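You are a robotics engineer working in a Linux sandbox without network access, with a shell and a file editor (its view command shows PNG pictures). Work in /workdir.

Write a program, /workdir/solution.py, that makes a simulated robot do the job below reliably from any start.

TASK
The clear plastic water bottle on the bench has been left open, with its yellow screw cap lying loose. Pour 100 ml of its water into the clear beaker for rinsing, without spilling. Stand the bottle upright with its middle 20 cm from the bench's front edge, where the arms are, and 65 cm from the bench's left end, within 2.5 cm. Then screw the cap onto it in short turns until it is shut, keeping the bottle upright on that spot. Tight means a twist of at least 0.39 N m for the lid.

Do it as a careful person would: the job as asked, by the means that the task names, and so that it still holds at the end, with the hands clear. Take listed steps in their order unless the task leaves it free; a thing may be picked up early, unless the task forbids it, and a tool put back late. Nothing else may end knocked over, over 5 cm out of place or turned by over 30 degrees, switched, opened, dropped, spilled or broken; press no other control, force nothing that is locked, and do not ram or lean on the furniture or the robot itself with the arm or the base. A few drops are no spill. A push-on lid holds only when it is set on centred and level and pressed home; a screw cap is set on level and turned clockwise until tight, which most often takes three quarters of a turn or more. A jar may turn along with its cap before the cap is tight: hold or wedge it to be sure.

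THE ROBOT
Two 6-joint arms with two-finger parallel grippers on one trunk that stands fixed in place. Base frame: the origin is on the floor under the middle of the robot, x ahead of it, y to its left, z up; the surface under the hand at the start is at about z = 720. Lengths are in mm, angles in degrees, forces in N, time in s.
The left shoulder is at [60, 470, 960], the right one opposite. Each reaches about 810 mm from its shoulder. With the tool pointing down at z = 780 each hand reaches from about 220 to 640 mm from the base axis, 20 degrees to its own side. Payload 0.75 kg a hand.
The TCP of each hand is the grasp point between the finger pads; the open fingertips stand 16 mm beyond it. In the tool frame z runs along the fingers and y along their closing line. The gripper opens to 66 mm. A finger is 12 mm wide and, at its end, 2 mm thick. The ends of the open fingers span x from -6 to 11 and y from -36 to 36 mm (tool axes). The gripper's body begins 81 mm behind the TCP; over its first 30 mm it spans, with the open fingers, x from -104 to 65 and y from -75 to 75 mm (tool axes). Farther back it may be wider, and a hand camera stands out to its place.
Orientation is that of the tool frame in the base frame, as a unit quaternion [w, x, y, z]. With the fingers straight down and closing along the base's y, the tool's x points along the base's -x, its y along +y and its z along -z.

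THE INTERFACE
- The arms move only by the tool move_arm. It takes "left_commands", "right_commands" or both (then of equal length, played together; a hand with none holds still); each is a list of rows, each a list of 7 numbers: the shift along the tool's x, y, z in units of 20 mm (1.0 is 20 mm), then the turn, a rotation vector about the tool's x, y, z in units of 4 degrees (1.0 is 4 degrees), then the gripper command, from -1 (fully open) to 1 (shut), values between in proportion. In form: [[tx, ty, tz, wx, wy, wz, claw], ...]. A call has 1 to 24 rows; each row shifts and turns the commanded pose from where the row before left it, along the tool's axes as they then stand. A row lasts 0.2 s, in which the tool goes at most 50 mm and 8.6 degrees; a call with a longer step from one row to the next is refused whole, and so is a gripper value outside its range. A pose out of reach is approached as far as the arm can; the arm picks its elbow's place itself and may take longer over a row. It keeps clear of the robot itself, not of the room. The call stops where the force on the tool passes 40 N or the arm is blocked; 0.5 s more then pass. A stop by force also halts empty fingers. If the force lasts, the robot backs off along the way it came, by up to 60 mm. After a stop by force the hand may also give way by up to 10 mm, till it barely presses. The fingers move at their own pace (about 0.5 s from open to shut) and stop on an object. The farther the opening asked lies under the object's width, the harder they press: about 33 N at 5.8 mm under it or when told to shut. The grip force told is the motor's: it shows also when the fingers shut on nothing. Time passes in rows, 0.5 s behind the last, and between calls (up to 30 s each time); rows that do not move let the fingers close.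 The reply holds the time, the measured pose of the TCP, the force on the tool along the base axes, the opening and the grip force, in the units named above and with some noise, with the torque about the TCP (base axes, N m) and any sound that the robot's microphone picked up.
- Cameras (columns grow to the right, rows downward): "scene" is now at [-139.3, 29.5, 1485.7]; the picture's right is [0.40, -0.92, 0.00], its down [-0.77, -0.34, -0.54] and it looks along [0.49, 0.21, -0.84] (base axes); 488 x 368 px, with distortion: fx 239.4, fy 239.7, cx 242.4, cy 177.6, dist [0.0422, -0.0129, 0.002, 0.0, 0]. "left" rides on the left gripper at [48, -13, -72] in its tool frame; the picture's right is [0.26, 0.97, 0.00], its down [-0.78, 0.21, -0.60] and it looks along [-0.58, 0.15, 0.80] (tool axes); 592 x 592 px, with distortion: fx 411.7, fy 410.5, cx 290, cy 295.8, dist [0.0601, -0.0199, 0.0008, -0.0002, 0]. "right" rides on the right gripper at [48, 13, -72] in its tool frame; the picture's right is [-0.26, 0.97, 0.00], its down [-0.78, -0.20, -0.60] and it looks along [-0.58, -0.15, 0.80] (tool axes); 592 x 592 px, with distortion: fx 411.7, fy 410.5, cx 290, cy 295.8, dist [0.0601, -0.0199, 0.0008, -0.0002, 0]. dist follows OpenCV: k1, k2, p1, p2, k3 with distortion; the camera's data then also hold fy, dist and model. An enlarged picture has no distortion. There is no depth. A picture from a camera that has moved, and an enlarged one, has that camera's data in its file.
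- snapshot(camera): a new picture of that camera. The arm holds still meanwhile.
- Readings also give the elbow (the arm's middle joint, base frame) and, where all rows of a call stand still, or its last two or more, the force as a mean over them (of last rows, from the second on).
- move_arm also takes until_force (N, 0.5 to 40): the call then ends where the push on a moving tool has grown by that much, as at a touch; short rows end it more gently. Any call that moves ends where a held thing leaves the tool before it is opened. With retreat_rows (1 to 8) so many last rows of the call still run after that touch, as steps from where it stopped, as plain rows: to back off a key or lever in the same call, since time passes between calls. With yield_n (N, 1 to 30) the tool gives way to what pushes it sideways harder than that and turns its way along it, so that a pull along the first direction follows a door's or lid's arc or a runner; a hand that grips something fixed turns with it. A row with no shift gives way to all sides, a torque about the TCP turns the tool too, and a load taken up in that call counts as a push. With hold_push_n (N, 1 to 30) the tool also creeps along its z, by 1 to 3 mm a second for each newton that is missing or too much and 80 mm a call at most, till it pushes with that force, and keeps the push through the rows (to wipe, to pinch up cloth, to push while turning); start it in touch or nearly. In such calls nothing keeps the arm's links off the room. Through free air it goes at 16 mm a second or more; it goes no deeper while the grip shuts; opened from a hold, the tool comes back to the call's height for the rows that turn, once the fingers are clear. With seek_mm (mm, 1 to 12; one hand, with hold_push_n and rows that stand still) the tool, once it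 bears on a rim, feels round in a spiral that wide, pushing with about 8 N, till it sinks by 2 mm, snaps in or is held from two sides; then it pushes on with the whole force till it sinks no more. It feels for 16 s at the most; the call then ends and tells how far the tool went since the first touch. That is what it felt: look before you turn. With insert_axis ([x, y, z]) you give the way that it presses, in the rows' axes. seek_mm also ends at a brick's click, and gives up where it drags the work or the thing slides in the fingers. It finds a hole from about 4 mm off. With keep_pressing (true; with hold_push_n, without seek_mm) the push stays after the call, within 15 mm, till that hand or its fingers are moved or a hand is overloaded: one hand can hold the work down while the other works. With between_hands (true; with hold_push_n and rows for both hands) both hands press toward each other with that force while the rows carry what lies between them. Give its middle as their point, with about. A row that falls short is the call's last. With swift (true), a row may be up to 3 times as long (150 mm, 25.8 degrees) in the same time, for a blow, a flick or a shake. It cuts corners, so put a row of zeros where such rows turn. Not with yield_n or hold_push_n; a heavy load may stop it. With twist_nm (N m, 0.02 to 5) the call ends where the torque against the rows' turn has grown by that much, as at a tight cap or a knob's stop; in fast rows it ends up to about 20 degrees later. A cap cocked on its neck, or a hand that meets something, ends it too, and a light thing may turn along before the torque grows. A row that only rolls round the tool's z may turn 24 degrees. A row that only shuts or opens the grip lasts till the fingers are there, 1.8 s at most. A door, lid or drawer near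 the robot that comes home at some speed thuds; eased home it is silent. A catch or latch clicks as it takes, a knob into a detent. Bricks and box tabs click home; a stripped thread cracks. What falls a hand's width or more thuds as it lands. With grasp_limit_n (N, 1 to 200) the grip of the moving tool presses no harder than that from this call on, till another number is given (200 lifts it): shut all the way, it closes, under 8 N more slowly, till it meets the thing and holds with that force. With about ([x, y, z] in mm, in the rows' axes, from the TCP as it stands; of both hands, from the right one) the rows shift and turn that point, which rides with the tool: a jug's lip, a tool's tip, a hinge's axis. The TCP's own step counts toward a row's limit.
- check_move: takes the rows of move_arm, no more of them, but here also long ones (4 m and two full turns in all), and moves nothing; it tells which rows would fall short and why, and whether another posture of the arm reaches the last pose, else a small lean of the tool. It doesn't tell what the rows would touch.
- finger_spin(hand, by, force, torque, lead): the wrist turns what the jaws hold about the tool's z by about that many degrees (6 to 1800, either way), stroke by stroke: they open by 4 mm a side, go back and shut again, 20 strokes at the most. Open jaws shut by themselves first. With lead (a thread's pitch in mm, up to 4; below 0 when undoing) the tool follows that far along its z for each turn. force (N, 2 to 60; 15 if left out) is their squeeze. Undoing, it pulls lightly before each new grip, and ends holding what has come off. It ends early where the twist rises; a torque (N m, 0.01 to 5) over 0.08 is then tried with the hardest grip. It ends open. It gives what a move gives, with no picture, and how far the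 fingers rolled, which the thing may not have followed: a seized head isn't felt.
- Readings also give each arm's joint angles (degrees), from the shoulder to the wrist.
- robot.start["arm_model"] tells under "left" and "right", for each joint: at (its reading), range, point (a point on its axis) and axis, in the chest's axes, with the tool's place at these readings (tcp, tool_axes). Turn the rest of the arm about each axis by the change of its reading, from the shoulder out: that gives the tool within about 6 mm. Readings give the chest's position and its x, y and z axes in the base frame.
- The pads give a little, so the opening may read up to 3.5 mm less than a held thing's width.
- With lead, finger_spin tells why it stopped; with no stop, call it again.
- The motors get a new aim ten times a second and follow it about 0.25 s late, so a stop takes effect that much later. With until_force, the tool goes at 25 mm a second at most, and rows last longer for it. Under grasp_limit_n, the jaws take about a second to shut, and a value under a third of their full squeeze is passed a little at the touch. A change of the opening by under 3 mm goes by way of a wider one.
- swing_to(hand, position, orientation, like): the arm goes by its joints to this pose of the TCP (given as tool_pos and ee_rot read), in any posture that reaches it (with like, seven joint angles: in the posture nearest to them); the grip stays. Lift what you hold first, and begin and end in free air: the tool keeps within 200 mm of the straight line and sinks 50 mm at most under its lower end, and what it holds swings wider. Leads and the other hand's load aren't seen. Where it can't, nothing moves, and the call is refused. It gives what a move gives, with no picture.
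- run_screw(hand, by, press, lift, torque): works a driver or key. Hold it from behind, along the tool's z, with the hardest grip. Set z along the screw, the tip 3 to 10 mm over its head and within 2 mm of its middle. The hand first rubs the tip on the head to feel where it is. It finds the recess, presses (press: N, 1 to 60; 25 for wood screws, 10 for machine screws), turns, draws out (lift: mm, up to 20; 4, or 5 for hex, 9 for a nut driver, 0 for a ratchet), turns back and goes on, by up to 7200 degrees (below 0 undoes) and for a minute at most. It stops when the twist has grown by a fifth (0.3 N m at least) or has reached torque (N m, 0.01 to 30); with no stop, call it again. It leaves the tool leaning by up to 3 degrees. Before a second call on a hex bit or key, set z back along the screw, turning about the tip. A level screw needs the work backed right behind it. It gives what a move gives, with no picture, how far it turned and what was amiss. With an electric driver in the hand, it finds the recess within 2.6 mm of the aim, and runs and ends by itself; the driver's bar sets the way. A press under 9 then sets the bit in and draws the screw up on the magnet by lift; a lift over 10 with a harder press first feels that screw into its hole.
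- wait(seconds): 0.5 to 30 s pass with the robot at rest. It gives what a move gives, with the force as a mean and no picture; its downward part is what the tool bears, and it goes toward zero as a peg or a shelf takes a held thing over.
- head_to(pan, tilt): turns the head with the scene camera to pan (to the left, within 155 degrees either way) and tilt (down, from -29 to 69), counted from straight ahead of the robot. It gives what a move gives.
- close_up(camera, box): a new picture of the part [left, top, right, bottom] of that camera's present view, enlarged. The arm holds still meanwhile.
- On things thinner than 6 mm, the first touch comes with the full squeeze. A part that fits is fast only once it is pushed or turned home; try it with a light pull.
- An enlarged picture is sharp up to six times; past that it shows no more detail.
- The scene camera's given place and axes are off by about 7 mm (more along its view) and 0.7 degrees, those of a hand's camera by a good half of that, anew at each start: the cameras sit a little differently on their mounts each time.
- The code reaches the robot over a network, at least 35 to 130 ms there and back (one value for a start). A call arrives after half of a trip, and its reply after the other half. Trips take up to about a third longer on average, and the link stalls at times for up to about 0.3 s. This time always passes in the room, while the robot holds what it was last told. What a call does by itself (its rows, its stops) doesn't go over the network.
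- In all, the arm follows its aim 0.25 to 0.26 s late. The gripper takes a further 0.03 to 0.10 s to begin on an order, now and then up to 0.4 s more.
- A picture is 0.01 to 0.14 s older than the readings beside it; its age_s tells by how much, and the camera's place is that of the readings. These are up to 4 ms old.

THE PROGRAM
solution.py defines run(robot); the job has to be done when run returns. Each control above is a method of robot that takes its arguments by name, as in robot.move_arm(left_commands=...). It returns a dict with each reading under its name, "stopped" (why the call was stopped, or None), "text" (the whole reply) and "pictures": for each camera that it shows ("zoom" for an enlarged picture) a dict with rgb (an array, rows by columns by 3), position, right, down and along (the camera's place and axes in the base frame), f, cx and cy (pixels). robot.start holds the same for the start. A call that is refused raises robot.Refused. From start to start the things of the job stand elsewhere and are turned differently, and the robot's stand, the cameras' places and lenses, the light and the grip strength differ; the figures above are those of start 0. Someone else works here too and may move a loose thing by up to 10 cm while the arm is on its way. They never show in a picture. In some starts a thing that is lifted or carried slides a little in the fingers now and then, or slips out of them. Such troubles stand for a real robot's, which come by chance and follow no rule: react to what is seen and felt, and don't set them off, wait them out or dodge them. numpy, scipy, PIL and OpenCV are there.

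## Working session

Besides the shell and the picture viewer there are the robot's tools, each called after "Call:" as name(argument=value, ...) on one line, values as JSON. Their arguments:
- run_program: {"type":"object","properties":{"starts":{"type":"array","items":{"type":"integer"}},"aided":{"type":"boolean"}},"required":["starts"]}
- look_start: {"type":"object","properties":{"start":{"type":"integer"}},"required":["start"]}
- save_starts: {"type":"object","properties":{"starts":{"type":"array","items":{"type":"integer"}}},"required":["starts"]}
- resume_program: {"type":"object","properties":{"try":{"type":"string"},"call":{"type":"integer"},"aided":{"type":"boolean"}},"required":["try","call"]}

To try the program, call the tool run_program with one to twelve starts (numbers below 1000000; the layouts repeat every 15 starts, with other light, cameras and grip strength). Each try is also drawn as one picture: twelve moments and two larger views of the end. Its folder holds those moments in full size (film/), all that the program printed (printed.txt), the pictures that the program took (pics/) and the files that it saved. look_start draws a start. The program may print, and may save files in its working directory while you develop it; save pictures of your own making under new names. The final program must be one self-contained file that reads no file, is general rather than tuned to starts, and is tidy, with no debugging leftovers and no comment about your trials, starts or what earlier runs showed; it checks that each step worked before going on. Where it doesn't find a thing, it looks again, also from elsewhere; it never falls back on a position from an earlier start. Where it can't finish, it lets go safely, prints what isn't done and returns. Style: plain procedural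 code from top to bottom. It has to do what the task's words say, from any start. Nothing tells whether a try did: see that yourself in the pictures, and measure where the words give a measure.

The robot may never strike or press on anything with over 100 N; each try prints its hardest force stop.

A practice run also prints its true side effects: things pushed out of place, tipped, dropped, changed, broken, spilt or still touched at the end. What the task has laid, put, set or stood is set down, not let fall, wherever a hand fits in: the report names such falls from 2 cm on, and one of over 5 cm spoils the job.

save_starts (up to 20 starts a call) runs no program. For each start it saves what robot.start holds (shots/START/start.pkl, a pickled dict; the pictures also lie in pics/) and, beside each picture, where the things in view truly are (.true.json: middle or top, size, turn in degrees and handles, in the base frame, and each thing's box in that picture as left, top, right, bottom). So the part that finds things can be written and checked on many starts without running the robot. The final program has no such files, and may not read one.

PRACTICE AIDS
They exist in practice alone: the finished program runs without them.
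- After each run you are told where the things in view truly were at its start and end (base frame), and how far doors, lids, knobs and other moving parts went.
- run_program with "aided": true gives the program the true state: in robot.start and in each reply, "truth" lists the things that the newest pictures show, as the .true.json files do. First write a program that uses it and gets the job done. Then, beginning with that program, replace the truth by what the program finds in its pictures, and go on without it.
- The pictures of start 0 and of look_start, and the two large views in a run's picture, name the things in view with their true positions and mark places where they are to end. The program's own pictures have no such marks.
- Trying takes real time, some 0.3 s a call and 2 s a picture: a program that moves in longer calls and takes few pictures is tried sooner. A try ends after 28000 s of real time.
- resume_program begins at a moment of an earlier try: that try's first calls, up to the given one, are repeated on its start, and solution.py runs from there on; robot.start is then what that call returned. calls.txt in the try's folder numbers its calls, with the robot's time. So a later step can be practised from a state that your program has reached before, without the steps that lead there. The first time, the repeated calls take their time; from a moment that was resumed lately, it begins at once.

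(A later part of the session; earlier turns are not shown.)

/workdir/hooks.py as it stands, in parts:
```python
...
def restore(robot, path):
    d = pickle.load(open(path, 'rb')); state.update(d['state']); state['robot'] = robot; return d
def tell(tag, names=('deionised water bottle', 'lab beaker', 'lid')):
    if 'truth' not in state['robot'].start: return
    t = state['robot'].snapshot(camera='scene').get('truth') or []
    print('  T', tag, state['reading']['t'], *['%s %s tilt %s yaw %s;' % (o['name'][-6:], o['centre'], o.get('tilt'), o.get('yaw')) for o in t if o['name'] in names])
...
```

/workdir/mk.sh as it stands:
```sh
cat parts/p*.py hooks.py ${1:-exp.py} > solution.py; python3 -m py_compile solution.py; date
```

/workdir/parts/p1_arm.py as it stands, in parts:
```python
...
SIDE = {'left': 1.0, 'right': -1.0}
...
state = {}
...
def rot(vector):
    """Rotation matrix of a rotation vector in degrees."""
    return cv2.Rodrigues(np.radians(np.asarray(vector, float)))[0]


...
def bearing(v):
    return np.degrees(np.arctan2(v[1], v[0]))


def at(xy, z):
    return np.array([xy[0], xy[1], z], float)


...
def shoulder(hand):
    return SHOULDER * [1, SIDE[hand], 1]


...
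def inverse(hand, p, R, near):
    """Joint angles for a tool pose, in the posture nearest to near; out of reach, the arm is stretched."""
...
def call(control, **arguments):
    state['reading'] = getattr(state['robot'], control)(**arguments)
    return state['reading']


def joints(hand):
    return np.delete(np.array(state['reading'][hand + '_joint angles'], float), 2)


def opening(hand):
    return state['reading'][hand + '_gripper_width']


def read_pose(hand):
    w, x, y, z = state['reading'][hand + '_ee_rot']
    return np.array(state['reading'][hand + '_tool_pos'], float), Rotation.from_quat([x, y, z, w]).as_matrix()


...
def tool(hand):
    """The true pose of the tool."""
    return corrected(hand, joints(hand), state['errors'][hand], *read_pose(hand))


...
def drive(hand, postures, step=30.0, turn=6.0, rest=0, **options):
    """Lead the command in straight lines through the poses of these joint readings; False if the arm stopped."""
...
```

```bash
cd /workdir && cat parts/p4_find.py parts/p5_plan.py parts/p6_job.py; cat devlib.py
```

```text
# ---------------------------------------------------------------- finding things

def balanced(view):
    """The picture with its colour cast and exposure taken out: what is plain grey and well lit is about 1."""
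    if 'balanced' not in view:
        rgb = view['rgb'].astype(np.float32)
        grey = rgb.mean(axis=2)
        plain = (np.ptp(rgb, axis=2) < 0.25 * grey) & (grey > 45) & (grey < 240)
        white = np.percentile(rgb[plain], 70, axis=0) if plain.mean() > 0.03 else np.full(3, 160.0)
        view['balanced'] = rgb / white.astype(np.float32)
    return view['balanced']


def yellowness(view):
    red, green, blue = cv2.split(cv2.GaussianBlur(balanced(view), (0, 0), 0.6))
    return np.clip((np.minimum(red, 1.3 * green) - blue - 2 * np.maximum(green - red, 0)) / (red + 0.2), 0, 1)


def dark_lines(view, width):
    """How much darker than their surroundings the features are that are less than width pixels wide."""
    grey = cv2.GaussianBlur(balanced(view).mean(axis=2), (0, 0), 0.6)
    size = 2 * int(width / 2) + 3
    around = cv2.morphologyEx(grey, cv2.MORPH_CLOSE, cv2.getStructuringElement(cv2.MORPH_ELLIPSE, (size, size)))
    return 1 - grey / np.maximum(around, 0.25) - np.maximum(0.25 - around, 0) * 4


def sample(view, image, points, outside=0.0):
    """The image's values at a grid of points (rows by columns by 3)."""
    return cv2.remap(image, project(view, points).astype(np.float32), None, cv2.INTER_LINEAR, borderValue=(outside,) * 3)


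def level_grid(centre, half, step, z):
    """Points of a level square; x grows along the rows and y along the columns."""
    ticks = np.arange(-round(half / step), round(half / step) + 1) * step
    return np.stack(np.broadcast_arrays(centre[0] + ticks[:, None], centre[1] + ticks[None, :], z), axis=-1)


def circle_kernel(radius, step):
    ticks = np.arange(-int(radius / step) - 3, int(radius / step) + 4)
    kernel = np.exp(-0.5 * (np.hypot(ticks[:, None], ticks[None, :]) - radius / step) ** 2)
    return kernel / kernel.sum()


def pattern_scores(view, thing, centre, half, step, lift=0.0):
    """How well the circles of a thing fit the picture, for each place of a level square."""
    if 'beaker' in thing:
        distance = np.linalg.norm(at(centre, BENCH_Z + 50) - view['p'])
        image = np.clip(dark_lines(view, 6 * view['K'][0, 0] / distance) / 0.3, 0, 1)
    else:
        image = np.clip((yellowness(view) - 0.08) / 0.25, 0, 1)
    border = round(45 / step)
    scores = 0
    for height, circles in PATTERNS[thing]:
        top = sample(view, image, level_grid(centre, (round(half / step) + border) * step, step, BENCH_Z + height + lift))
        for radius, weight in circles:
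            scores = scores + weight * cv2.filter2D(top, -1, circle_kernel(radius, step))[border:-border, border:-border]
    return scores


def locate(views, thing, centre, half, step, lift=0.0):
    """The place (x, y) where a thing fits the pictures best, and the score there."""
    scores = sum(np.maximum(pattern_scores(view, thing, centre, half, step, lift), 0) for view in views)
    best = np.unravel_index(np.argmax(scores), scores.shape)
    return level_grid(centre, half, step, 0)[best][:2], float(scores[best])


def edge_steps(view, origin, yaw, offsets, length):
    """How much of a line on the bench is a sharp step in brightness, for lines shifted from the origin toward yaw."""
    along = np.arange(-length / 2, length / 2, 2.0)
    points = at(origin, BENCH_Z) + offsets[:, None, None] * heading(yaw) + along[None, :, None] * heading(yaw + 90)
    grey = np.log(sample(view, balanced(view).mean(axis=2), points, outside=np.nan) + 0.1)
    grey = cv2.blur(grey, (5, 1))
    near = np.abs(np.roll(grey, 3, axis=0) - np.roll(grey, -3, axis=0))
    far = np.abs(np.roll(grey, 8, axis=0) - np.roll(grey, -8, axis=0))
    steps = np.nan_to_num(np.clip((2 * near - far) / 0.2, 0, 1)).mean(axis=1)
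    steps[:8] = steps[-8:] = 0
    return steps


def bench_edge(views, origin, yaw, reach, length):
    """The first long edge that all views agree on, from the origin toward yaw: its outward normal and distance."""
    offsets, yaws = np.arange(0.0, reach), yaw + np.arange(-6, 6.1, 0.25)
    steps = np.array([np.min([cv2.dilate(edge_steps(view, origin, a, offsets, length), np.ones((3, 1)))[:, 0]
                              for view in views], axis=0) for a in yaws])
    found = np.flatnonzero(steps.max(axis=0) > 0.45)
    if len(found) == 0:
        return None
    window = cv2.GaussianBlur(steps, (0, 0), 1.5)[:, found[0]:found[0] + 10]
    turn, offset = np.unravel_index(np.argmax(window), window.shape)
    normal = heading(yaws[turn])[:2]
    return normal, normal @ origin + offsets[found[0] + offset]


def find_goal(views):
    """The bottle's spot, from the bench's front edge and left end."""
    front = bench_edge([views[14], views[24]], (330, 0), 180, 230, 300)
    end = bench_edge([views[4]], (400, 480), 90, 350, 240)
    if front is None or end is None:
        raise Trouble('the edges of the bench were not found')
    return np.linalg.solve([front[0], end[0]], [front[1] - 200, end[1] - 650])


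# ---------------------------------------------------------------- choosing poses

HAND_POINTS = np.array([(x, y, z) for x in np.linspace(-104, 65, 7) for y in np.linspace(-75, 75, 7) for z in (-81, -111)]
                       + [(x, y, -50) for x in (30, 65) for y in (-30, 0, 30)]
                       + [(x, y, z) for x in (-45, 0, 45) for y in (-45, 0, 45) for z in (-160, -200, -235)]
                       + [(2, s * (38 - z / 4), z) for s in (-1, 1) for z in (16, -10, -35, -60)], float)
SIDE_GRIP = np.array([45.0, 30, 100, 0, -50, 0])
GRIP_HEIGHT = 110.0
HIGH_Z, CARRY_Z, POUR_Z = 1010.0, 945.0, 862.0
TOP_GRIP = np.array([50.0, 30, 70, 0, 60, 0])
LEAN = 20.0
CAP_IN_HAND = np.array([1.0, 0.0, 11.0])


def clearance(p, R, obstacles):
    """The least gap between a hand at (p, R) and the robot's platform or upright cylinders (place, radius, height)."""
    points = p + HAND_POINTS @ R.T
    gaps = [np.hypot(np.maximum(points[:, 0] - PLATFORM_FRONT, 0), np.maximum(points[:, 2] - PLATFORM_TOP, 0))]
    for place, radius, height in obstacles:
        aside = np.linalg.norm(points[:, :2] - place, axis=1) - radius
        gaps.append(np.hypot(np.maximum(aside, 0), np.maximum(points[:, 2] - BENCH_Z - height, 0)))
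    return np.min(gaps)


def fitness(hand, poses, near, obstacles):
    """At least 0 where all poses are in reach and clear; 1 where there is ample room."""
    worst = 1.0
    for p, R in poses:
        q = motor_angles(hand, p, R, near)
        worst = min(worst, joint_margin(q) / 15, (abs(q[4]) - 15) / 15, (clearance(p, R, obstacles) - 8) / 30)
    return worst


def side_grip_poses(place, yaw, pitch):
    """Poses on the way to a bottle at this place: high before it, before it, round it, and lifting it."""
    R, grip = pointing(yaw, pitch), at(place, BENCH_Z + GRIP_HEIGHT)
    before = grip - 75 * heading(yaw)
    return [(at(before, HIGH_Z), R), (before, R), (grip, R), (at(grip, CARRY_Z), R)]


def beaker_obstacle():
    return state['beaker'], BEAKER_RADIUS + 5, BEAKER_HEIGHT


def best_side_grip(place, pitch):
    """The fitness and the yaw of the right hand's best hold on a bottle at this place."""
    options = [(fitness('right', side_grip_poses(place, yaw, pitch), SIDE_GRIP, [beaker_obstacle()]), yaw) for yaw in range(-10, 121, 5)]
    return max(options, key=lambda option: option[0] - abs(option[1] - 60) / 300)


def cap_pose(centre, yaw):
    """The left hand's pose round a level cap whose middle is at centre."""
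    R = pointing(yaw, 90 - LEAN)
    return centre - R @ CAP_IN_HAND, R


def best_cap_grip(place, obstacles):
    """The fitness and the yaw of the left hand's best hold on a cap that lies at this place."""
    outward = bearing(place - shoulder('left')[:2])
    options = [(fitness('left', [cap_pose(at(place, z), outward + turn) for z in (BENCH_Z + CAP_HEIGHT / 2, 850)], TOP_GRIP, obstacles), turn)
               for turn in range(-120, 121, 10)]
    fit, turn = max(options, key=lambda option: option[0] - abs(option[1]) / 400)
    return fit, outward + turn


# ---------------------------------------------------------------- the job

def find(thing):
    """Where a thing is now."""
    place, score = locate([look_at('scene', [450, 0, 760], 380, state['wide'])], thing, (470, 0), 330, 1.5)
    print('find', thing, place, score)
    if score < SURE[thing]:
        raise Trouble(f'the {thing} was not found')
    return place


def take_bottle():
    place, state['beaker'] = find('bottle'), find('beaker')
    pitch = max((0, 10, 20), key=lambda pitch: min(best_side_grip(spot, pitch)[0] for spot in (place, state['goal'])) - abs(pitch - 10) / 30)
    fit, yaw = best_side_grip(place, pitch)
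    print('side grip', fit, yaw, pitch)
    high, before, grip, lifted = side_grip_poses(place, yaw, pitch)
    swing('right', motor_angles('right', *high, SIDE_GRIP))
    move('right', *before)
    settle('right', *before, within=3)
    place, score = locate([snapshot('right')], 'bottle', place, 30, 0.3); print(place, score)
    p, R = side_grip_poses(place, yaw, pitch)[2]
    move('right', p - 30 * heading(yaw), R)
    settle('right', p - 30 * heading(yaw), R, within=0.8, weights=(1, 1, .3))
    place, score = locate([snapshot('right')], 'bottle', place, 30, 0.3); print(place, score)
    p, R = side_grip_poses(place, yaw, pitch)[2]
    glide('right', p, R, weights=(1, 1, 0.4))
    print(locate([snapshot('right')], 'bottle', place, 30, 0.3))
    print('grip', set_grip('right', SHUT), state['reading']['right_gripper_force'])
    place, score = locate([snapshot('right')], 'bottle', place, 30, 0.3); print(place, score)
    p, R = tool('right')
    state.update(pitch=pitch, ring=R.T @ (at(place, BENCH_Z + RING_HEIGHT) - p)); print('ring', state['ring'])
    tell('gripped')
    move('right', *lifted, step=15)
    settle('right', *lifted, within=4)
    snapshot('right')
    tell('lifted')


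def take_cap():
    move('right', at((430, -230), CARRY_Z), pointing(40, state['pitch']), step=20, turn=4)
    place = find('cap')
    fit, yaw = best_cap_grip(place, [beaker_obstacle()])
    print('cap grip', fit, yaw)
    swing('left', motor_angles('left', *cap_pose(at(place, 900), yaw), TOP_GRIP))
    set_grip('left', -0.5)
    for z in (770, 745):
        move('left', *cap_pose(at(place, z), yaw))
        settle('left', *cap_pose(at(place, z), yaw), within=1.5)
        place, score = locate([snapshot('left')], 'cap', place, 30, 0.3); print(place, score)
    glide('left', *cap_pose(at(place, BENCH_Z + CAP_HEIGHT / 2), yaw), step=4)
    print(state['reading']['left_force'])
    snapshot('left')
    print('grip', set_grip('left', SHUT), state['reading']['left_gripper_force'])
    snapshot('left')
    tell('cap gripped')
    move('left', *cap_pose(at(place, 800), yaw), step=15)
    snapshot('left')
    tell('cap lifted')
    move('left', *cap_pose(at(state['goal'] + [-40, 180], 990), yaw), step=20)


def stand_bottle():
    fit, yaw = best_side_grip(state['goal'], state['pitch'])
    print('stand', fit, yaw)
    R = pointing(yaw, state['pitch'])
    p = at(state['goal'], BENCH_Z + RING_HEIGHT) - R @ state['ring']
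    move('right', at(p, CARRY_Z), R, step=20, turn=4)
    move('right', p + 25 * Z, R, step=15)
    settle('right', p + 15 * Z, R, within=2)
    snapshot('right')
    for down in (10, 6, 3, 0, -2, -4):
        print(down, settle('right', p + down * Z, R, 1, 3), state['reading']['right_force'])
    tell('down')
    set_grip('right', OPEN)
    print(locate([snapshot('right')], 'bottle', state['goal'], 30, 0.3), state['goal'], tool('right')[0])
    tell('released')
    print('grip', set_grip('right', SHUT), state['reading']['right_gripper_force'])
    state['bottle'] = locate([snapshot('right')], 'bottle', state['goal'], 30, 0.3)[0]; print(state['bottle'])
    tell('held')


import pickle,time,sys,glob,os,json
exec(''.join(open(f).read() for f in sorted(glob.glob('/workdir/parts/p*.py'))))
np.set_printoptions(precision=2,suppress=True,linewidth=190)
BENCH={0:(0,0),1:(100,50),2:(50,-50),3:(100,50),4:(50,0),5:(0,0),6:(50,50),7:(0,0),8:(100,0),9:(0,0),10:(100,0),11:(100,0),12:(50,0),13:(100,0),14:(0,0)}
def truth(n):
    d={}
    for c in ['scene','left','right']:
        for o in json.load(open(f'/workdir/shots/{n%15}/pics/000_{c}.true.json'))['things']: d[o['name']]=np.array(o.get('centre',o.get('top')))
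    return d['deionised water bottle'],d['lab beaker'],d['lid']
def show(ims,cols,path='/tmp/a.png'):
    ims=[np.dstack([i]*3) if i.ndim==2 else i for i in ims]; ims=[np.clip(i,0,255).astype(np.uint8) for i in ims]
    H=max(i.shape[0] for i in ims); W=max(i.shape[1] for i in ims)
    ims=[cv2.copyMakeBorder(i,0,H-i.shape[0],0,W-i.shape[1],0) for i in ims]
    while len(ims)%cols: ims.append(ims[0]*0)
    cv2.imwrite(path,np.vstack([np.hstack(ims[r:r+cols]) for r in range(0,len(ims),cols)])[:,:,::-1])
def rect(view,c,z,half,step):
    g=np.arange(-half,half+step/2,step); P=np.stack(np.broadcast_arrays(c[0]-g[:,None],c[1]-g[None],z),-1)
    return cv2.remap(view['rgb'],project(view,P).astype(np.float32),None,cv2.INTER_CUBIC)
def load_state(path):
    d=pickle.load(open(path,'rb')); state.update(d['state']); return d
def pic(path,camera):
    j=json.load(open(path[:-4]+'.json')); j['rgb']=cv2.imread(path)[:,:,::-1]; return view_of(camera,j)
def lv(path):
    v=pickle.load(open(path,'rb')); v['rgb']=cv2.imdecode(v['rgb'],1); return v
def lvs(run,cam=''):
    return {int(os.path.basename(f)[:3]):lv(f) for f in sorted(glob.glob(f'/workdir/runs/{run}*/views/*{cam}.pkl'))}
def logs(run):
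    out=[]; f=open(glob.glob(f'/workdir/runs/{run}*/log.pkl')[0],'rb')
    while True:
        try: out.append(pickle.load(f))
        except EOFError: return out
```

Call:
resume_program(try="011_start8", call=173, aided=true)

```text
start 8: the program ran to its end; ended at 237 s after 52 calls; force stops 0; side effects: water bottle is still touched; water bottle/cap is still touched; picture: runs/014_start8/film.png
truly, at the start (base frame, mm): deionised water bottle middle [612.0, -98.0, 826.0], turned 11.0 degrees; lab beaker middle [477.0, 108.0, 767.0], turned 6.0 degrees; bench top top [610.0, -320.0, 720.0], turned -90.0 degrees; lid middle [390.0, 100.0, 726.0], turned -90.0 degrees; sponge middle [570.0, 230.0, 735.0]; connector part middle [624.0, -786.0, 761.0], turned -94.0 degrees; board two forty-two socket contacts middle [648.0, -743.0, 749.0], slid to -0.0 (shut 0.0, open 2.0); circuit board middle [662.0, -744.0, 749.0], turned -94.0 degrees; tweezers middle [582.0, -939.0, 724.0], turned -90.0 degrees; tweezer leaf middle [577.0, -932.0, 724.0], turned to -0.0 degrees (shut 0.0, open 4.0)
truly, at the end (base frame, mm): deionised water bottle middle [455.0, 13.0, 827.0], turned 27.0 degrees; lab beaker middle [477.0, 108.0, 767.0], turned 6.0 degrees; bench top top [610.0, -320.0, 720.0], turned -90.0 degrees; lid middle [454.0, 12.0, 930.0], turned 17.0 degrees; tester switch middle [657.0, 0.0, 746.0], turned to -12.0 degrees (shut -12.0, open 12.0); test button middle [700.0, 18.0, 776.0], slid to -0.0 (shut 0.0, open 3.0); sponge middle [570.0, 230.0, 735.0]; tester socket contacts middle [698.0, 100.0, 773.0], slid to -0.0 (shut 0.0, open 2.0); creased connector part middle [609.0, -190.0, 736.0], turned -105.0 degrees;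 continuity tester middle [720.0, 60.0, 748.0], turned -90.0 degrees; lot card middle [590.0, -300.0, 721.0], turned -95.0 degrees; parts scale tare button middle [814.0, -125.0, 739.0], slid to -0.0 (shut 0.0, open 2.0); connector part middle [773.0, -230.0, 739.0], turned -87.0 degrees; connector part middle [604.0, -385.0, 736.0], turned -98.0 degrees; connector part middle [773.0, -276.0, 739.0], turned -93.0 degrees; part tray middle [750.0, -300.0, 724.0], turned -90.0 degrees
truly, parts that move: board two forty-two socket contacts slides from 0 (shut) to 2 (open) mm: -0 at the start, -0 to -0 on the way, -0 at the end; tweezer leaf turns from 0 (shut) to 4 (open) degrees: -0 at the start, -0 to -0 on the way, -0 at the end; tester switch turns from -12 (shut) to 12 (open) degrees: -12 at the start, -12 to -12 on the way, -12 at the end; test button slides from 0 (shut) to 3 (open) mm: -0 at the start, -0 to -0 on the way, -0 at the end; tester socket contacts slides from 0 (shut) to 2 (open) mm: -0 at the start, -0 to -0 on the way, -0 at the end; parts scale tare button slides from 0 (shut) to 2 (open) mm: -0 at the start, -0 to -0 on the way, -0 at the end
 767.0] tilt 0 yaw 6.0; lid [455.0, 14.0, 933.0] tilt 0 yaw -82.0;
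KEPT seated call 13
turned cap [-2.34 -1.2   0.68] yaw -24.0 F [-24.1, 22.7, -14.8] tz -0.11 R [457.06   7.7  832.93] -0.11 30.7
  T  188.2 bottle [454.0, 15.0, 829.0] tilt 1 yaw 26.0; beaker [477.0, 108.0, 767.0] tilt 0 yaw 6.0; lid [452.0, 14.0, 935.0] tilt 2 yaw -141.0;
back   cap [-0.41  0.18 14.29] yaw 26.1 F [-17.1, 22.2, -5.2] tz 0.08 R [456.97   7.1  831.32] 0.03 49.6
settle left 4 [0.3 0.6 1. ] [-0.2 -0.2  0.2]
shut   cap [-2.12 -1.82 -0.35] yaw 30.1 F [-9.8, 13.5, 0.5] tz -0.04 R [457.08   6.8  830.92] 0.08 30.3
turned cap [-3.42 -3.33 -1.1 ] yaw -18.6 F [-17.0, 15.8, -1.2] tz -0.19 R [457.07   7.01 831.42] -0.11 30.7
  T  200.6 bottle [454.0, 15.0, 827.0] tilt 3 yaw 26.0; beaker [477.0, 108.0, 767.0] tilt 0 yaw 6.0; lid [450.0, 12.0, 932.0] tilt 3 yaw 160.0;
back   cap [-5.15 -2.15 -3.53] yaw 29.5 F [-17.0, 25.1, -5.8] tz -0.04 R [458.17   6.8  831.63] 0.07 49.2
settle left 2 [ 0.2 -0.6  0.9] [-0.3  0.2 -0.5]
shut   cap [-3.44 -3.35 -1.52] yaw 30.7 F [-12.2, 15.7, -0.3] tz 0.04 R [457.98   6.9  831.23] 0.01 30.2
turned cap [-3.16 -3.24 -2.29] yaw -18.6 F [-20.5, 21.7, -0.8] tz -0.14 R [458.47   6.6  831.83] 0.01 30.2
  T  211.6 bottle [455.0, 14.0, 828.0] tilt 3 yaw 26.0; beaker [477.0, 108.0, 767.0] tilt 0 yaw 6.0; lid [451.0, 9.0, 932.0] tilt 3 yaw 102.0;
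back   cap [-2.66 -3.37 -1.47] yaw 30.3 F [-18.7, 24.8, -6.1] tz 0.02 R [458.57   6.2  831.73] 0.12 49.3
settle left 0 [-0.3  0.5 -0.8] [-0.1 -0.2 -0.3]
shut   cap [-2.59 -4.08 -1.75] yaw 30.0 F [4.3, -5.6, 5.4] tz 0.02 R [458.17   6.3  831.33] 0.03 30.6
turned cap [-3.91 -3.51 -2.78] yaw -18.6 F [-19.5, 18.4, -2.1] tz -0.11 R [457.67   6.9  831.53] -0.11 30.5
  T  220.8 bottle [454.0, 14.0, 828.0] tilt 3 yaw 27.0; beaker [477.0, 108.0, 767.0] tilt 0 yaw 6.0; lid [450.0, 10.0, 931.0] tilt 3 yaw 43.0;
back   cap [-2.76 -3.25 -0.86] yaw 30.0 F [-18.1, 24.5, -5.9] tz -0.00 R [458.07   6.6  831.53] 0.08 49.9
settle left 9 [ 0.8 -0.4 -0.5] [0.  0.1 0. ]
shut   cap [-4.88 -3.91 -2.12] yaw 29.6 F [6.0, -9.7, -0.3] tz 0.00 R [457.78   6.9  831.43] -0.01 30.4
stopped: stopped in row 7 (left hand): the torque grew by the amount asked; the commanded pose is now the measured one
turned cap [-4.79 -1.23 -3.2 ] yaw 3.4 F [6.7, -5.8, 3.2] tz 0.19 R [458.59   5.9  830.83] 0.19 30.4
  T  236.6 bottle [455.0, 13.0, 827.0] tilt 1 yaw 27.0; beaker [477.0, 108.0, 767.0] tilt 0 yaw 6.0; lid [454.0, 12.0, 930.0] tilt 1 yaw 17.0;
KEPT turned call 52
```

```bash
cd /workdir && cat runs/014_start8/printed.txt | head -20; ls runs/014_start8 runs/014_start8/pics runs/014_start8/views; cat runs/014_start8/calls.txt | tail -60
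```

```text
[460.4   9.8] 0.7297471761703491
943 cap [0.53 1.78 6.23] yaw 30.8 F [14.1, -17.9, 6.7] tz 0.02 R [458.38   6.11 830.72] 0.01 30.7
941 cap [-0.08  0.    4.4 ] yaw 30.6 F [14.3, -19.3, 3.5] tz -0.13 R [458.38   6.11 830.72] 0.01 30.7
939 cap [-0.06  0.01  4.21] yaw 30.9 F [17.5, -23.2, 5.8] tz -0.00 R [458.38   6.11 830.72] -0.01 30.7
937 cap [-0.06  0.01  4.21] yaw 30.9 F [17.5, -23.2, 5.8] tz -0.00 R [458.38   6.11 830.72] -0.01 30.7
934 cap [-0.19  0.38  1.32] yaw 30.8 F [17.7, -23.4, 5.2] tz -0.04 R [458.38   6.11 830.62] -0.04 30.7
931 cap [ 0.38  0.63 -1.01] yaw 29.7 F [18.9, -25.5, 7.1] tz 0.08 R [458.38   6.11 830.62] 0.01 30.7
  T seated 185.1 bottle [455.0, 14.0, 827.0] tilt 0 yaw 26.0; beaker [477.0, 108.0, 767.0] tilt 0 yaw 6.0; lid [455.0, 14.0, 933.0] tilt 0 yaw -82.0;
KEPT seated call 13
turned cap [-2.34 -1.2   0.68] yaw -24.0 F [-24.1, 22.7, -14.8] tz -0.11 R [457.06   7.7  832.93] -0.11 30.7
  T  188.2 bottle [454.0, 15.0, 829.0] tilt 1 yaw 26.0; beaker [477.0, 108.0, 767.0] tilt 0 yaw 6.0; lid [452.0, 14.0, 935.0] tilt 2 yaw -141.0;
back   cap [-0.41  0.18 14.29] yaw 26.1 F [-17.1, 22.2, -5.2] tz 0.08 R [456.97   7.1  831.32] 0.03 49.6
settle left 4 [0.3 0.6 1. ] [-0.2 -0.2  0.2]
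shut   cap [-2.12 -1.82 -0.35] yaw 30.1 F [-9.8, 13.5, 0.5] tz -0.04 R [457.08   6.8  830.92] 0.08 30.3
turned cap [-3.42 -3.33 -1.1 ] yaw -18.6 F [-17.0, 15.8, -1.2] tz -0.19 R [457.07   7.01 831.42] -0.11 30.7
  T  200.6 bottle [454.0, 15.0, 827.0] tilt 3 yaw 26.0; beaker [477.0, 108.0, 767.0] tilt 0 yaw 6.0; lid [450.0, 12.0, 932.0] tilt 3 yaw 160.0;
back   cap [-5.15 -2.15 -3.53] yaw 29.5 F [-17.0, 25.1, -5.8] tz -0.04 R [458.17   6.8  831.63] 0.07 49.2
settle left 2 [ 0.2 -0.6  0.9] [-0.3  0.2 -0.5]
shut   cap [-3.44 -3.35 -1.52] yaw 30.7 F [-12.2, 15.7, -0.3] tz 0.04 R [457.98   6.9  831.23] 0.01 30.2
turned cap [-3.16 -3.24 -2.29] yaw -18.6 F [-20.5, 21.7, -0.8] tz -0.14 R [458.47   6.6  831.83] 0.01 30.2
runs/014_start8:
calls.txt
film
film.png
log.pkl
pics
printed.txt
seated.pkl
solution.py
turned.pkl
views

runs/014_start8/pics:
203_left.json
203_left.png
205_left.json
205_left.png
217_scene.json
217_scene.png
219_scene.json
219_scene.png
229_scene.json
229_scene.png
237_scene.json
237_scene.png
242_scene.json
242_scene.png
257_scene.json
257_scene.png
258_left.json
258_left.png
259_zoom.json
259_zoom.png

runs/014_start8/views:
003_left.pkl
052_left.pkl
053_scene.pkl
166 170.2 s move_arm
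167 171.0 s move_arm
168 171.8 s move_arm
169 172.5 s move_arm
170 173.3 s move_arm
171 174.2 s move_arm
172 174.9 s move_arm
173 173.8 s snapshot
174 176.4 s move_arm
175 176.5 s snapshot
176 178.1 s move_arm
177 178.9 s move_arm
178 179.7 s move_arm
179 180.4 s move_arm
180 181.2 s move_arm
181 182.0 s move_arm
182 182.7 s move_arm
183 183.5 s move_arm
184 184.3 s move_arm
185 185.1 s move_arm
186 185.2 s snapshot
187 188.2 s move_arm
188 188.2 s snapshot
189 190.4 s move_arm
190 193.1 s move_arm
191 193.9 s move_arm
192 194.8 s move_arm
193 195.5 s move_arm
194 196.3 s move_arm
195 197.7 s move_arm
196 200.6 s move_arm
197 200.7 s snapshot
198 202.9 s move_arm
199 205.5 s move_arm
200 206.3 s move_arm
201 207.1 s move_arm
202 208.5 s move_arm
203 211.6 s move_arm
204 211.6 s snapshot
205 213.8 s move_arm
206 216.5 s move_arm
207 217.9 s move_arm
208 220.8 s move_arm
209 220.9 s snapshot
210 222.9 s move_arm
211 225.5 s move_arm
212 226.2 s move_arm
213 227.0 s move_arm
214 227.8 s move_arm
215 228.5 s move_arm
216 229.3 s move_arm
217 230.0 s move_arm
218 230.8 s move_arm
219 231.6 s move_arm
220 232.3 s move_arm
221 233.7 s move_arm
222 236.6 s move_arm
223 236.7 s snapshot
224 236.7 s snapshot
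225 236.8 s close_up
```

View /workdir/runs/014_start8/film.png

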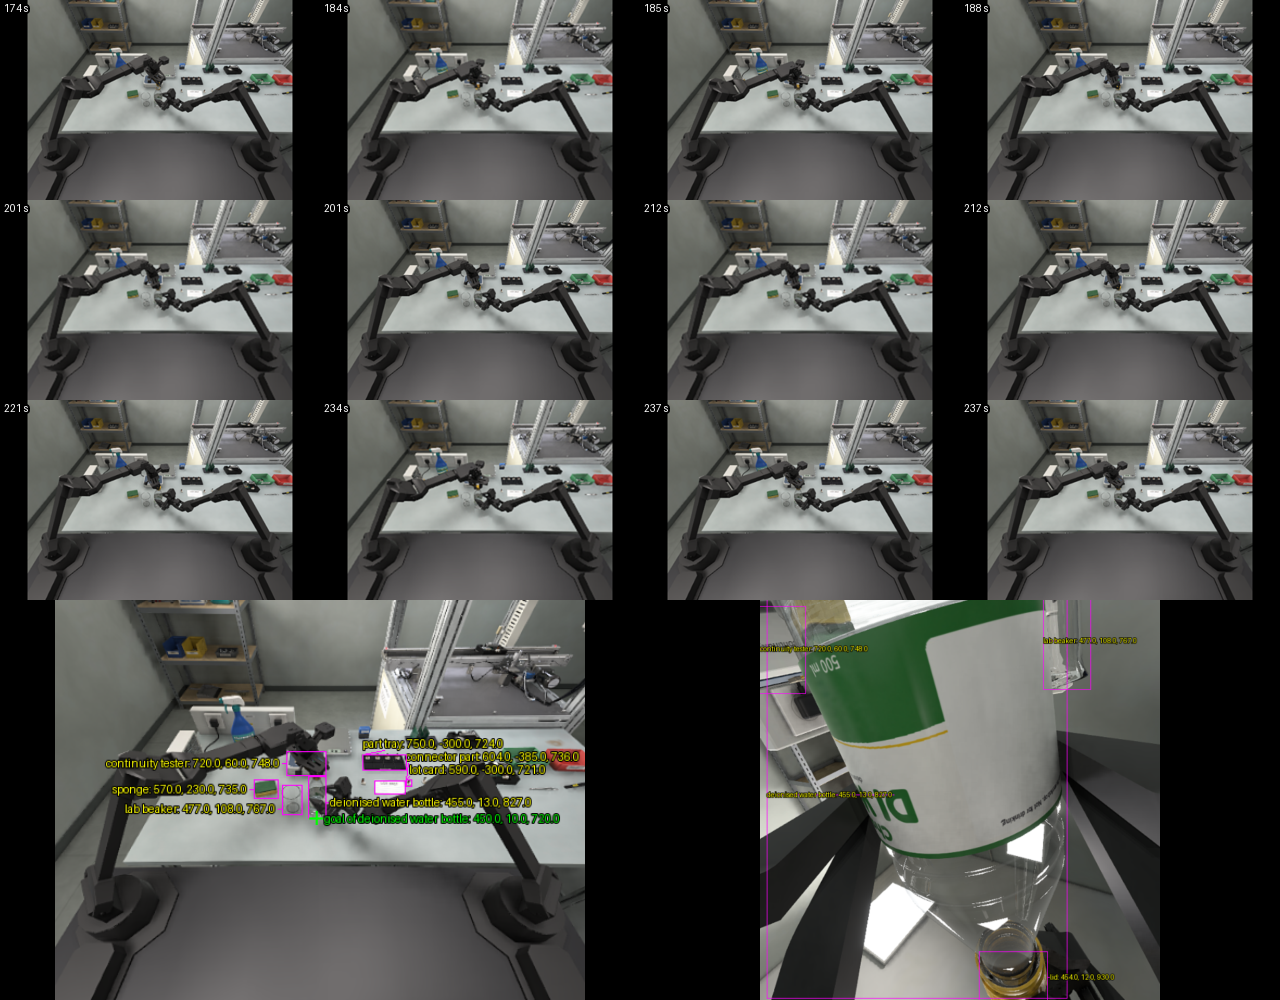

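```bash
cd /workdir
cat > exp.py <<'E'


def run(robot):
    global CAP_IN_HAND
    d = restore(robot, '/workdir/runs/014_start8/turned.pkl')
    state['reading'] = robot.start
    CAP_IN_HAND = np.array([3.4, -0.6, 12.0])
    place = np.array([457.6, 9.6]); yaw = bearing(place - shoulder('left')[:2])
    H = rot(Z * yaw)
    def report(tag):
        p, R = tool('left'); r = state['reading']
        print(tag, 'cap', H.T @ (p + R @ CAP_IN_HAND - at(place, 933)), 'yaw %.1f' % (bearing(R[:, 1]) - yaw - 90), 'F', r['left_force'], 'T', r['left_wrist_torque'], 'tz %.2f' % (R[:, 2] @ r['left_wrist_torque']), 'lag6 %.1f' % (inverse('left', *state['command']['left'], joints('left')) - joints('left'))[5], r['right_wrist_torque'], opening('left'), r.get('sound'))
    call('wait', seconds=0.5)
    print(state['reading']['text'], state['reading'].keys())
    for hand in SIDE: state['command'][hand] = read_pose(hand)
    report('begin'); tell('')
    for i in range(20):
        p, R = state['command']['left']; c = p + R @ CAP_IN_HAND
        t = 1.5
        drive('left', [inverse('left', c - rot(-t * Z) @ R @ CAP_IN_HAND, rot(-t * Z) @ R, joints('left'))], rest=3); report('turned %d' % i); tell('')
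        if 'crack' in state['reading']['text']: print(state['reading']['text'])
E
./mk.sh
```

```text
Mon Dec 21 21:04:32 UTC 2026
```

Call:
resume_program(try="014_start8", call=222, aided=true)

```text
start 8: the program ran to its end; ended at 266 s after 42 calls; force stops 0; side effects: water bottle is still touched; water bottle/cap is still touched; picture: runs/015_start8/film.png
truly, at the start (base frame, mm): deionised water bottle middle [612.0, -98.0, 826.0], turned 11.0 degrees; lab beaker middle [477.0, 108.0, 767.0], turned 6.0 degrees; bench top top [610.0, -320.0, 720.0], turned -90.0 degrees; lid middle [390.0, 100.0, 726.0], turned -90.0 degrees; sponge middle [570.0, 230.0, 735.0]; connector part middle [624.0, -786.0, 761.0], turned -94.0 degrees; board two forty-two socket contacts middle [648.0, -743.0, 749.0], slid to -0.0 (shut 0.0, open 2.0); circuit board middle [662.0, -744.0, 749.0], turned -94.0 degrees; tweezers middle [582.0, -939.0, 724.0], turned -90.0 degrees; tweezer leaf middle [577.0, -932.0, 724.0], turned to -0.0 degrees (shut 0.0, open 4.0)
truly, at the end (base frame, mm): deionised water bottle middle [454.0, 10.0, 828.0], turned 18.0 degrees; lab beaker middle [477.0, 108.0, 767.0], turned 6.0 degrees; bench top top [610.0, -320.0, 720.0], turned -90.0 degrees; lid middle [453.0, 11.0, 932.0], turned 7.0 degrees; tester switch middle [657.0, 0.0, 746.0], turned to -12.0 degrees (shut -12.0, open 12.0); test button middle [700.0, 18.0, 776.0], slid to -0.0 (shut 0.0, open 3.0); sponge middle [570.0, 230.0, 735.0]; continuity tester middle [720.0, 60.0, 748.0], turned -90.0 degrees; lot card middle [590.0, -300.0, 721.0], turned -95.0 degrees; connector part middle [773.0, -230.0, 739.0], turned -87.0 degrees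; connector part middle [604.0, -385.0, 736.0], turned -98.0 degrees; connector part middle [773.0, -276.0, 739.0], turned -93.0 degrees; part tray middle [750.0, -300.0, 724.0], turned -90.0 degrees
truly, parts that move: board two forty-two socket contacts slides from 0 (shut) to 2 (open) mm: -0 at the start, -0 to -0 on the way, -0 at the end; tweezer leaf turns from 0 (shut) to 4 (open) degrees: -0 at the start, -0 to -0 on the way, -0 at the end; tester switch turns from -12 (shut) to 12 (open) degrees: -12 at the start, -12 to -12 on the way, -12 at the end; test button slides from 0 (shut) to 3 (open) mm: -0 at the start, -0 to -0 on the way, -0 at the end; tester socket contacts slides from 0 (shut) to 2 (open) mm: -0 at the start, -0 to -0 on the way, -0 at the end
.92 -0.78 -2.35] yaw -14.4 F [1.6, -2.5, 0.0] T [-0.16, -0.16, 0.45] tz -0.39 lag6 -1.8 [0.28, -0.3, -0.25] 30.6 None
  T  254.5 bottle [454.0, 9.0, 827.0] tilt 1 yaw 18.0; beaker [477.0, 108.0, 767.0] tilt 0 yaw 6.0; lid [452.0, 9.0, 931.0] tilt 1 yaw 8.0;
turned 12 cap [-4.16  0.02 -2.06] yaw -14.8 F [-15.6, 14.4, -1.9] T [-0.21, -0.27, 0.71] tz -0.60 lag6 -2.9 [0.14, -0.31, -0.5] 30.6 None
  T  255.9 bottle [453.0, 10.0, 827.0] tilt 1 yaw 18.0; beaker [477.0, 108.0, 767.0] tilt 0 yaw 6.0; lid [451.0, 11.0, 931.0] tilt 1 yaw 7.0;
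turned 13 cap [-4.09  0.41 -1.91] yaw -16.0 F [-3.8, 3.4, 0.1] T [0.1, 0.06, 0.7] tz -0.66 lag6 -3.4 [0.19, -0.36, -0.57] 30.6 None
  T  257.4 bottle [453.0, 10.0, 827.0] tilt 1 yaw 18.0; beaker [477.0, 108.0, 767.0] tilt 0 yaw 6.0; lid [452.0, 11.0, 931.0] tilt 1 yaw 7.0;
turned 14 cap [-4.54  1.01 -1.89] yaw -18.2 F [-16.9, 16.6, -1.7] T [-0.24, -0.41, 0.59] tz -0.44 lag6 -2.4 [0.13, -0.2, -0.38] 30.1 None
  T  258.8 bottle [453.0, 10.0, 827.0] tilt 1 yaw 18.0; beaker [477.0, 108.0, 767.0] tilt 0 yaw 6.0; lid [452.0, 11.0, 931.0] tilt 1 yaw 7.0;
turned 15 cap [-5.08  1.13 -1.78] yaw -19.6 F [-21.3, 19.3, -4.4] T [-0.3, -0.37, 0.63] tz -0.50 lag6 -2.5 [-0.07, -0.04, -0.49] 30.1 None
  T  260.2 bottle [453.0, 10.0, 828.0] tilt 1 yaw 18.0; beaker [477.0, 108.0, 767.0] tilt 0 yaw 6.0; lid [452.0, 12.0, 931.0] tilt 1 yaw 7.0;
turned 16 cap [-4.99  1.39 -1.57] yaw -20.9 F [-21.1, 20.3, -2.6] T [-0.23, -0.26, 0.68] tz -0.57 lag6 -3.0 [-0.09, -0.12, -0.53] 30.1 None
  T  261.6 bottle [453.0, 10.0, 828.0] tilt 1 yaw 18.0; beaker [477.0, 108.0, 767.0] tilt 0 yaw 6.0; lid [452.0, 11.0, 931.0] tilt 1 yaw 7.0;
turned 17 cap [-4.69  1.7  -1.23] yaw -22.0 F [-20.8, 21.2, -3.4] T [-0.36, -0.19, 0.78] tz -0.70 lag6 -3.2 [-0.1, -0.08, -0.52] 30.2 None
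  T  263.0 bottle [454.0, 10.0, 828.0] tilt 1 yaw 18.0; beaker [477.0, 108.0, 767.0] tilt 0 yaw 6.0; lid [452.0, 11.0, 932.0] tilt 1 yaw 7.0;
turned 18 cap [-4.76  2.11 -1.09] yaw -23.4 F [-18.5, 19.4, -2.6] T [-0.24, -0.28, 0.77] tz -0.65 lag6 -3.3 [-0.05, -0.15, -0.53] 30.2 None
  T  264.4 bottle [454.0, 10.0, 828.0] tilt 1 yaw 18.0; beaker [477.0, 108.0, 767.0] tilt 0 yaw 6.0; lid [453.0, 11.0, 932.0] tilt 1 yaw 7.0;
turned 19 cap [-4.76  2.42 -1.  ] yaw -24.9 F [-20.8, 19.4, -2.5] T [-0.23, -0.41, 0.79] tz -0.62 lag6 -3.3 [-0.07, -0.15, -0.58] 30.2 None
  T  265.9 bottle [454.0, 10.0, 828.0] tilt 1 yaw 18.0; beaker [477.0, 108.0, 767.0] tilt 0 yaw 6.0; lid [453.0, 11.0, 932.0] tilt 1 yaw 7.0;
```

```bash
cd /workdir && cut -c1-230 runs/015_start8/printed.txt | head -50
```

```text
t: 237.4
left_tool_pos: [451.9, 19.5, 940.2]
left_ee_rot: [0.159, 0.389, 0.906, -0.057]
left_force: [5.5, -6.5, 3.8]
left_mean force: [6.46, -7.08, 3.86]
left_wrist_torque: [0.32, 0.35, -0.04]
left_gripper_width: 30.7
left_gripper_force: 32.6
left_joint angles: [49.7, 38.3, 0.0, 57.5, -2.6, 65.0, 3.9]
left_elbow: [212.2, 292.2, 1159.2]
right_tool_pos: [459.0, 6.1, 829.6]
right_ee_rot: [0.578, -0.349, 0.679, 0.287]
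right_force: [-0.3, 0.1, 0.3]
right_mean force: [-0.12, 1.09, -0.07]
right_wrist_torque: [-0.03, 0.06, -0.01]
right_gripper_width: 59.4
right_gripper_force: 30.6
right_joint angles: [48.4, 48.2, 0.0, 99.3, -7.0, -48.0, 3.0]
right_elbow: [232.5, -272.7, 1116.5]
chest position: [-0.2, 0.2, 960.1]
chest axes: [[1.0, 0.0, 0.0], [0.0, 1.0, 0.0], [0.0, 0.0, 1.0]]
head pan, tilt: [0.0, 48.0]
stops so far: 1, the hardest at 40 N dict_keys(['stopped', 'text', 't', 'left_tool_pos', 'left_ee_rot', 'left_force', 'left_mean force', 'left_wrist_torque', 'left_gripper_width', 'left_gripper_force', 'left_joint angles', 'left_e
begin cap [-2.95  0.34 -2.69] yaw 1.9 F [5.5, -6.5, 3.8] T [0.32, 0.35, -0.04] tz 0.02 lag6 0.0 [-0.03, 0.06, -0.01] 30.7 None
  T  237.4 bottle [455.0, 13.0, 827.0] tilt 1 yaw 27.0; beaker [477.0, 108.0, 767.0] tilt 0 yaw 6.0; lid [454.0, 12.0, 930.0] tilt 1 yaw 16.0;
turned 0 cap [-3.1   0.46 -2.59] yaw 1.6 F [-12.8, 14.1, -0.1] T [-0.29, -0.41, 0.22] tz -0.17 lag6 -1.5 [-0.14, 0.07, -0.24] 30.7 None
  T  238.8 bottle [455.0, 14.0, 827.0] tilt 1 yaw 27.0; beaker [477.0, 108.0, 767.0] tilt 0 yaw 6.0; lid [454.0, 12.0, 930.0] tilt 1 yaw 16.0;
turned 1 cap [-3.11  0.75 -2.54] yaw 1.3 F [-3.9, 2.9, -0.4] T [0.17, -0.07, 0.59] tz -0.49 lag6 -2.8 [-0.15, -0.07, -0.48] 30.7 None
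  T  240.2 bottle [455.0, 14.0, 827.0] tilt 1 yaw 27.0; beaker [477.0, 108.0, 767.0] tilt 0 yaw 6.0; lid [454.0, 12.0, 931.0] tilt 1 yaw 16.0;
turned 2 cap [-3.    1.57 -2.49] yaw 0.3 F [0.0, -1.5, 0.5] T [0.44, 0.27, 0.71] tz -0.64 lag6 -3.2 [-0.08, -0.14, -0.6] 30.7 None
  T  241.7 bottle [455.0, 13.0, 827.0] tilt 1 yaw 27.0; beaker [477.0, 108.0, 767.0] tilt 0 yaw 6.0; lid [454.0, 12.0, 930.0] tilt 1 yaw 16.0;
turned 3 cap [-3.08  1.97 -2.59] yaw -1.3 F [2.4, -4.2, 0.6] T [0.3, 0.07, 0.68] tz -0.59 lag6 -3.0 [-0.05, -0.11, -0.6] 30.7 None
  T  243.1 bottle [455.0, 13.0, 827.0] tilt 1 yaw 27.0; beaker [477.0, 108.0, 767.0] tilt 0 yaw 6.0; lid [455.0, 12.0, 930.0] tilt 0 yaw 16.0;
turned 4 cap [-2.77  2.21 -2.72] yaw -3.1 F [7.1, -9.3, 4.3] T [0.45, 0.34, 0.61] tz -0.57 lag6 -2.5 [-0.06, -0.09, -0.49] 30.7 None
  T  244.5 bottle [456.0, 12.0, 827.0] tilt 1 yaw 26.0; beaker [477.0, 108.0, 767.0] tilt 0 yaw 6.0; lid [456.0, 12.0, 930.0] tilt 1 yaw 16.0;
turned 5 cap [-2.75  2.62 -2.66] yaw -4.2 F [-0.1, 1.2, 1.7] T [0.07, -0.1, 0.72] tz -0.63 lag6 -2.9 [-0.09, -0.08, -0.61] 30.7 None
  T  245.9 bottle [456.0, 12.0, 827.0] tilt 0 yaw 26.0; beaker [477.0, 108.0, 767.0] tilt 0 yaw 6.0; lid [456.0, 12.0, 930.0] tilt 0 yaw 15.0;
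turned 6 cap [-2.81  2.68 -2.74] yaw -5.5 F [3.0, -4.1, 1.8] T [0.05, -0.02, 0.72] tz -0.65 lag6 -3.4 [-0.12, -0.07, -0.66] 30.6 None
  T  247.4 bottle [456.0, 12.0, 827.0] tilt 0 yaw 26.0; beaker [477.0, 108.0, 767.0] tilt 0 yaw 6.0; lid [456.0, 12.0, 930.0] tilt 0 yaw 15.0;
turned 7 cap [-2.74  1.68 -2.75] yaw -8.2 F [-1.3, 1.0, 0.0] T [-0.1, 0.02, 0.33] tz -0.33 lag6 -1.8 [-0.03, -0.01, -0.32] 30.6 None
  T  248.8 bottle [455.0, 12.0, 827.0] tilt 0 yaw 24.0; beaker [477.0, 108.0, 767.0] tilt 0 yaw 6.0; lid [454.0, 11.0, 930.0] tilt 1 yaw 14.0;
turned 8 cap [-2.75  0.64 -2.53] yaw -9.8 F [-11.5, 11.5, -0.9] T [-0.28, -0.32, 0.36] tz -0.29 lag6 -1.9 [-0.14, 0.04, -0.34] 30.6 None
  T  250.2 bottle [455.0, 11.0, 827.0] tilt 1 yaw 23.0; beaker [477.0, 108.0, 767.0] tilt 0 yaw 6.0; lid [454.0, 11.0, 930.0] tilt 1 yaw 12.0;
turned 9 cap [-2.76  0.8  -2.48] yaw -10.4 F [-3.5, 3.4, -0.1] T [-0.18, -0.2, 0.59] tz -0.52 lag6 -2.8 [-0.1, -0.11, -0.45] 30.6 None
  T  251.7 bottle [455.0, 11.0, 827.0] tilt 1 yaw 22.0; beaker [477.0, 108.0, 767.0] tilt 0 yaw 6.0; lid [454.0, 11.0, 930.0] tilt 1 yaw 11.0;
turned 10 cap [-2.91 -0.19 -2.32] yaw -12.7 F [0.9, -1.0, 0.7] T [-0.13, -0.16, 0.36] tz -0.31 lag6 -2.2 [0.04, -0.05, -0.37] 30.6 None
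  T  253.1 bottle [454.0, 10.0, 827.0] tilt 1 yaw 20.0; beaker [477.0, 108.0, 767.0] tilt 0 yaw 6.0; lid [453.0, 10.0, 931.0] tilt 1 yaw 9.0;
turned 11 cap [-2.92 -0.78 -2.35] yaw -14.4 F [1.6, -2.5, 0.0] T [-0.16, -0.16, 0.45] tz -0.39 lag6 -1.8 [0.28, -0.3, -0.25] 30.6 None
  T  254.5 bottle [454.0, 9.0, 827.0] tilt 1 yaw 18.0; beaker [477.0, 108.0, 767.0] tilt 0 yaw 6.0; lid [452.0, 9.0, 931.0] tilt 1 yaw 8.0;
turned 12 cap [-4.16  0.02 -2.06] yaw -14.8 F [-15.6, 14.4, -1.9] T [-0.21, -0.27, 0.71] tz -0.60 lag6 -2.9 [0.14, -0.31, -0.5] 30.6 None
```

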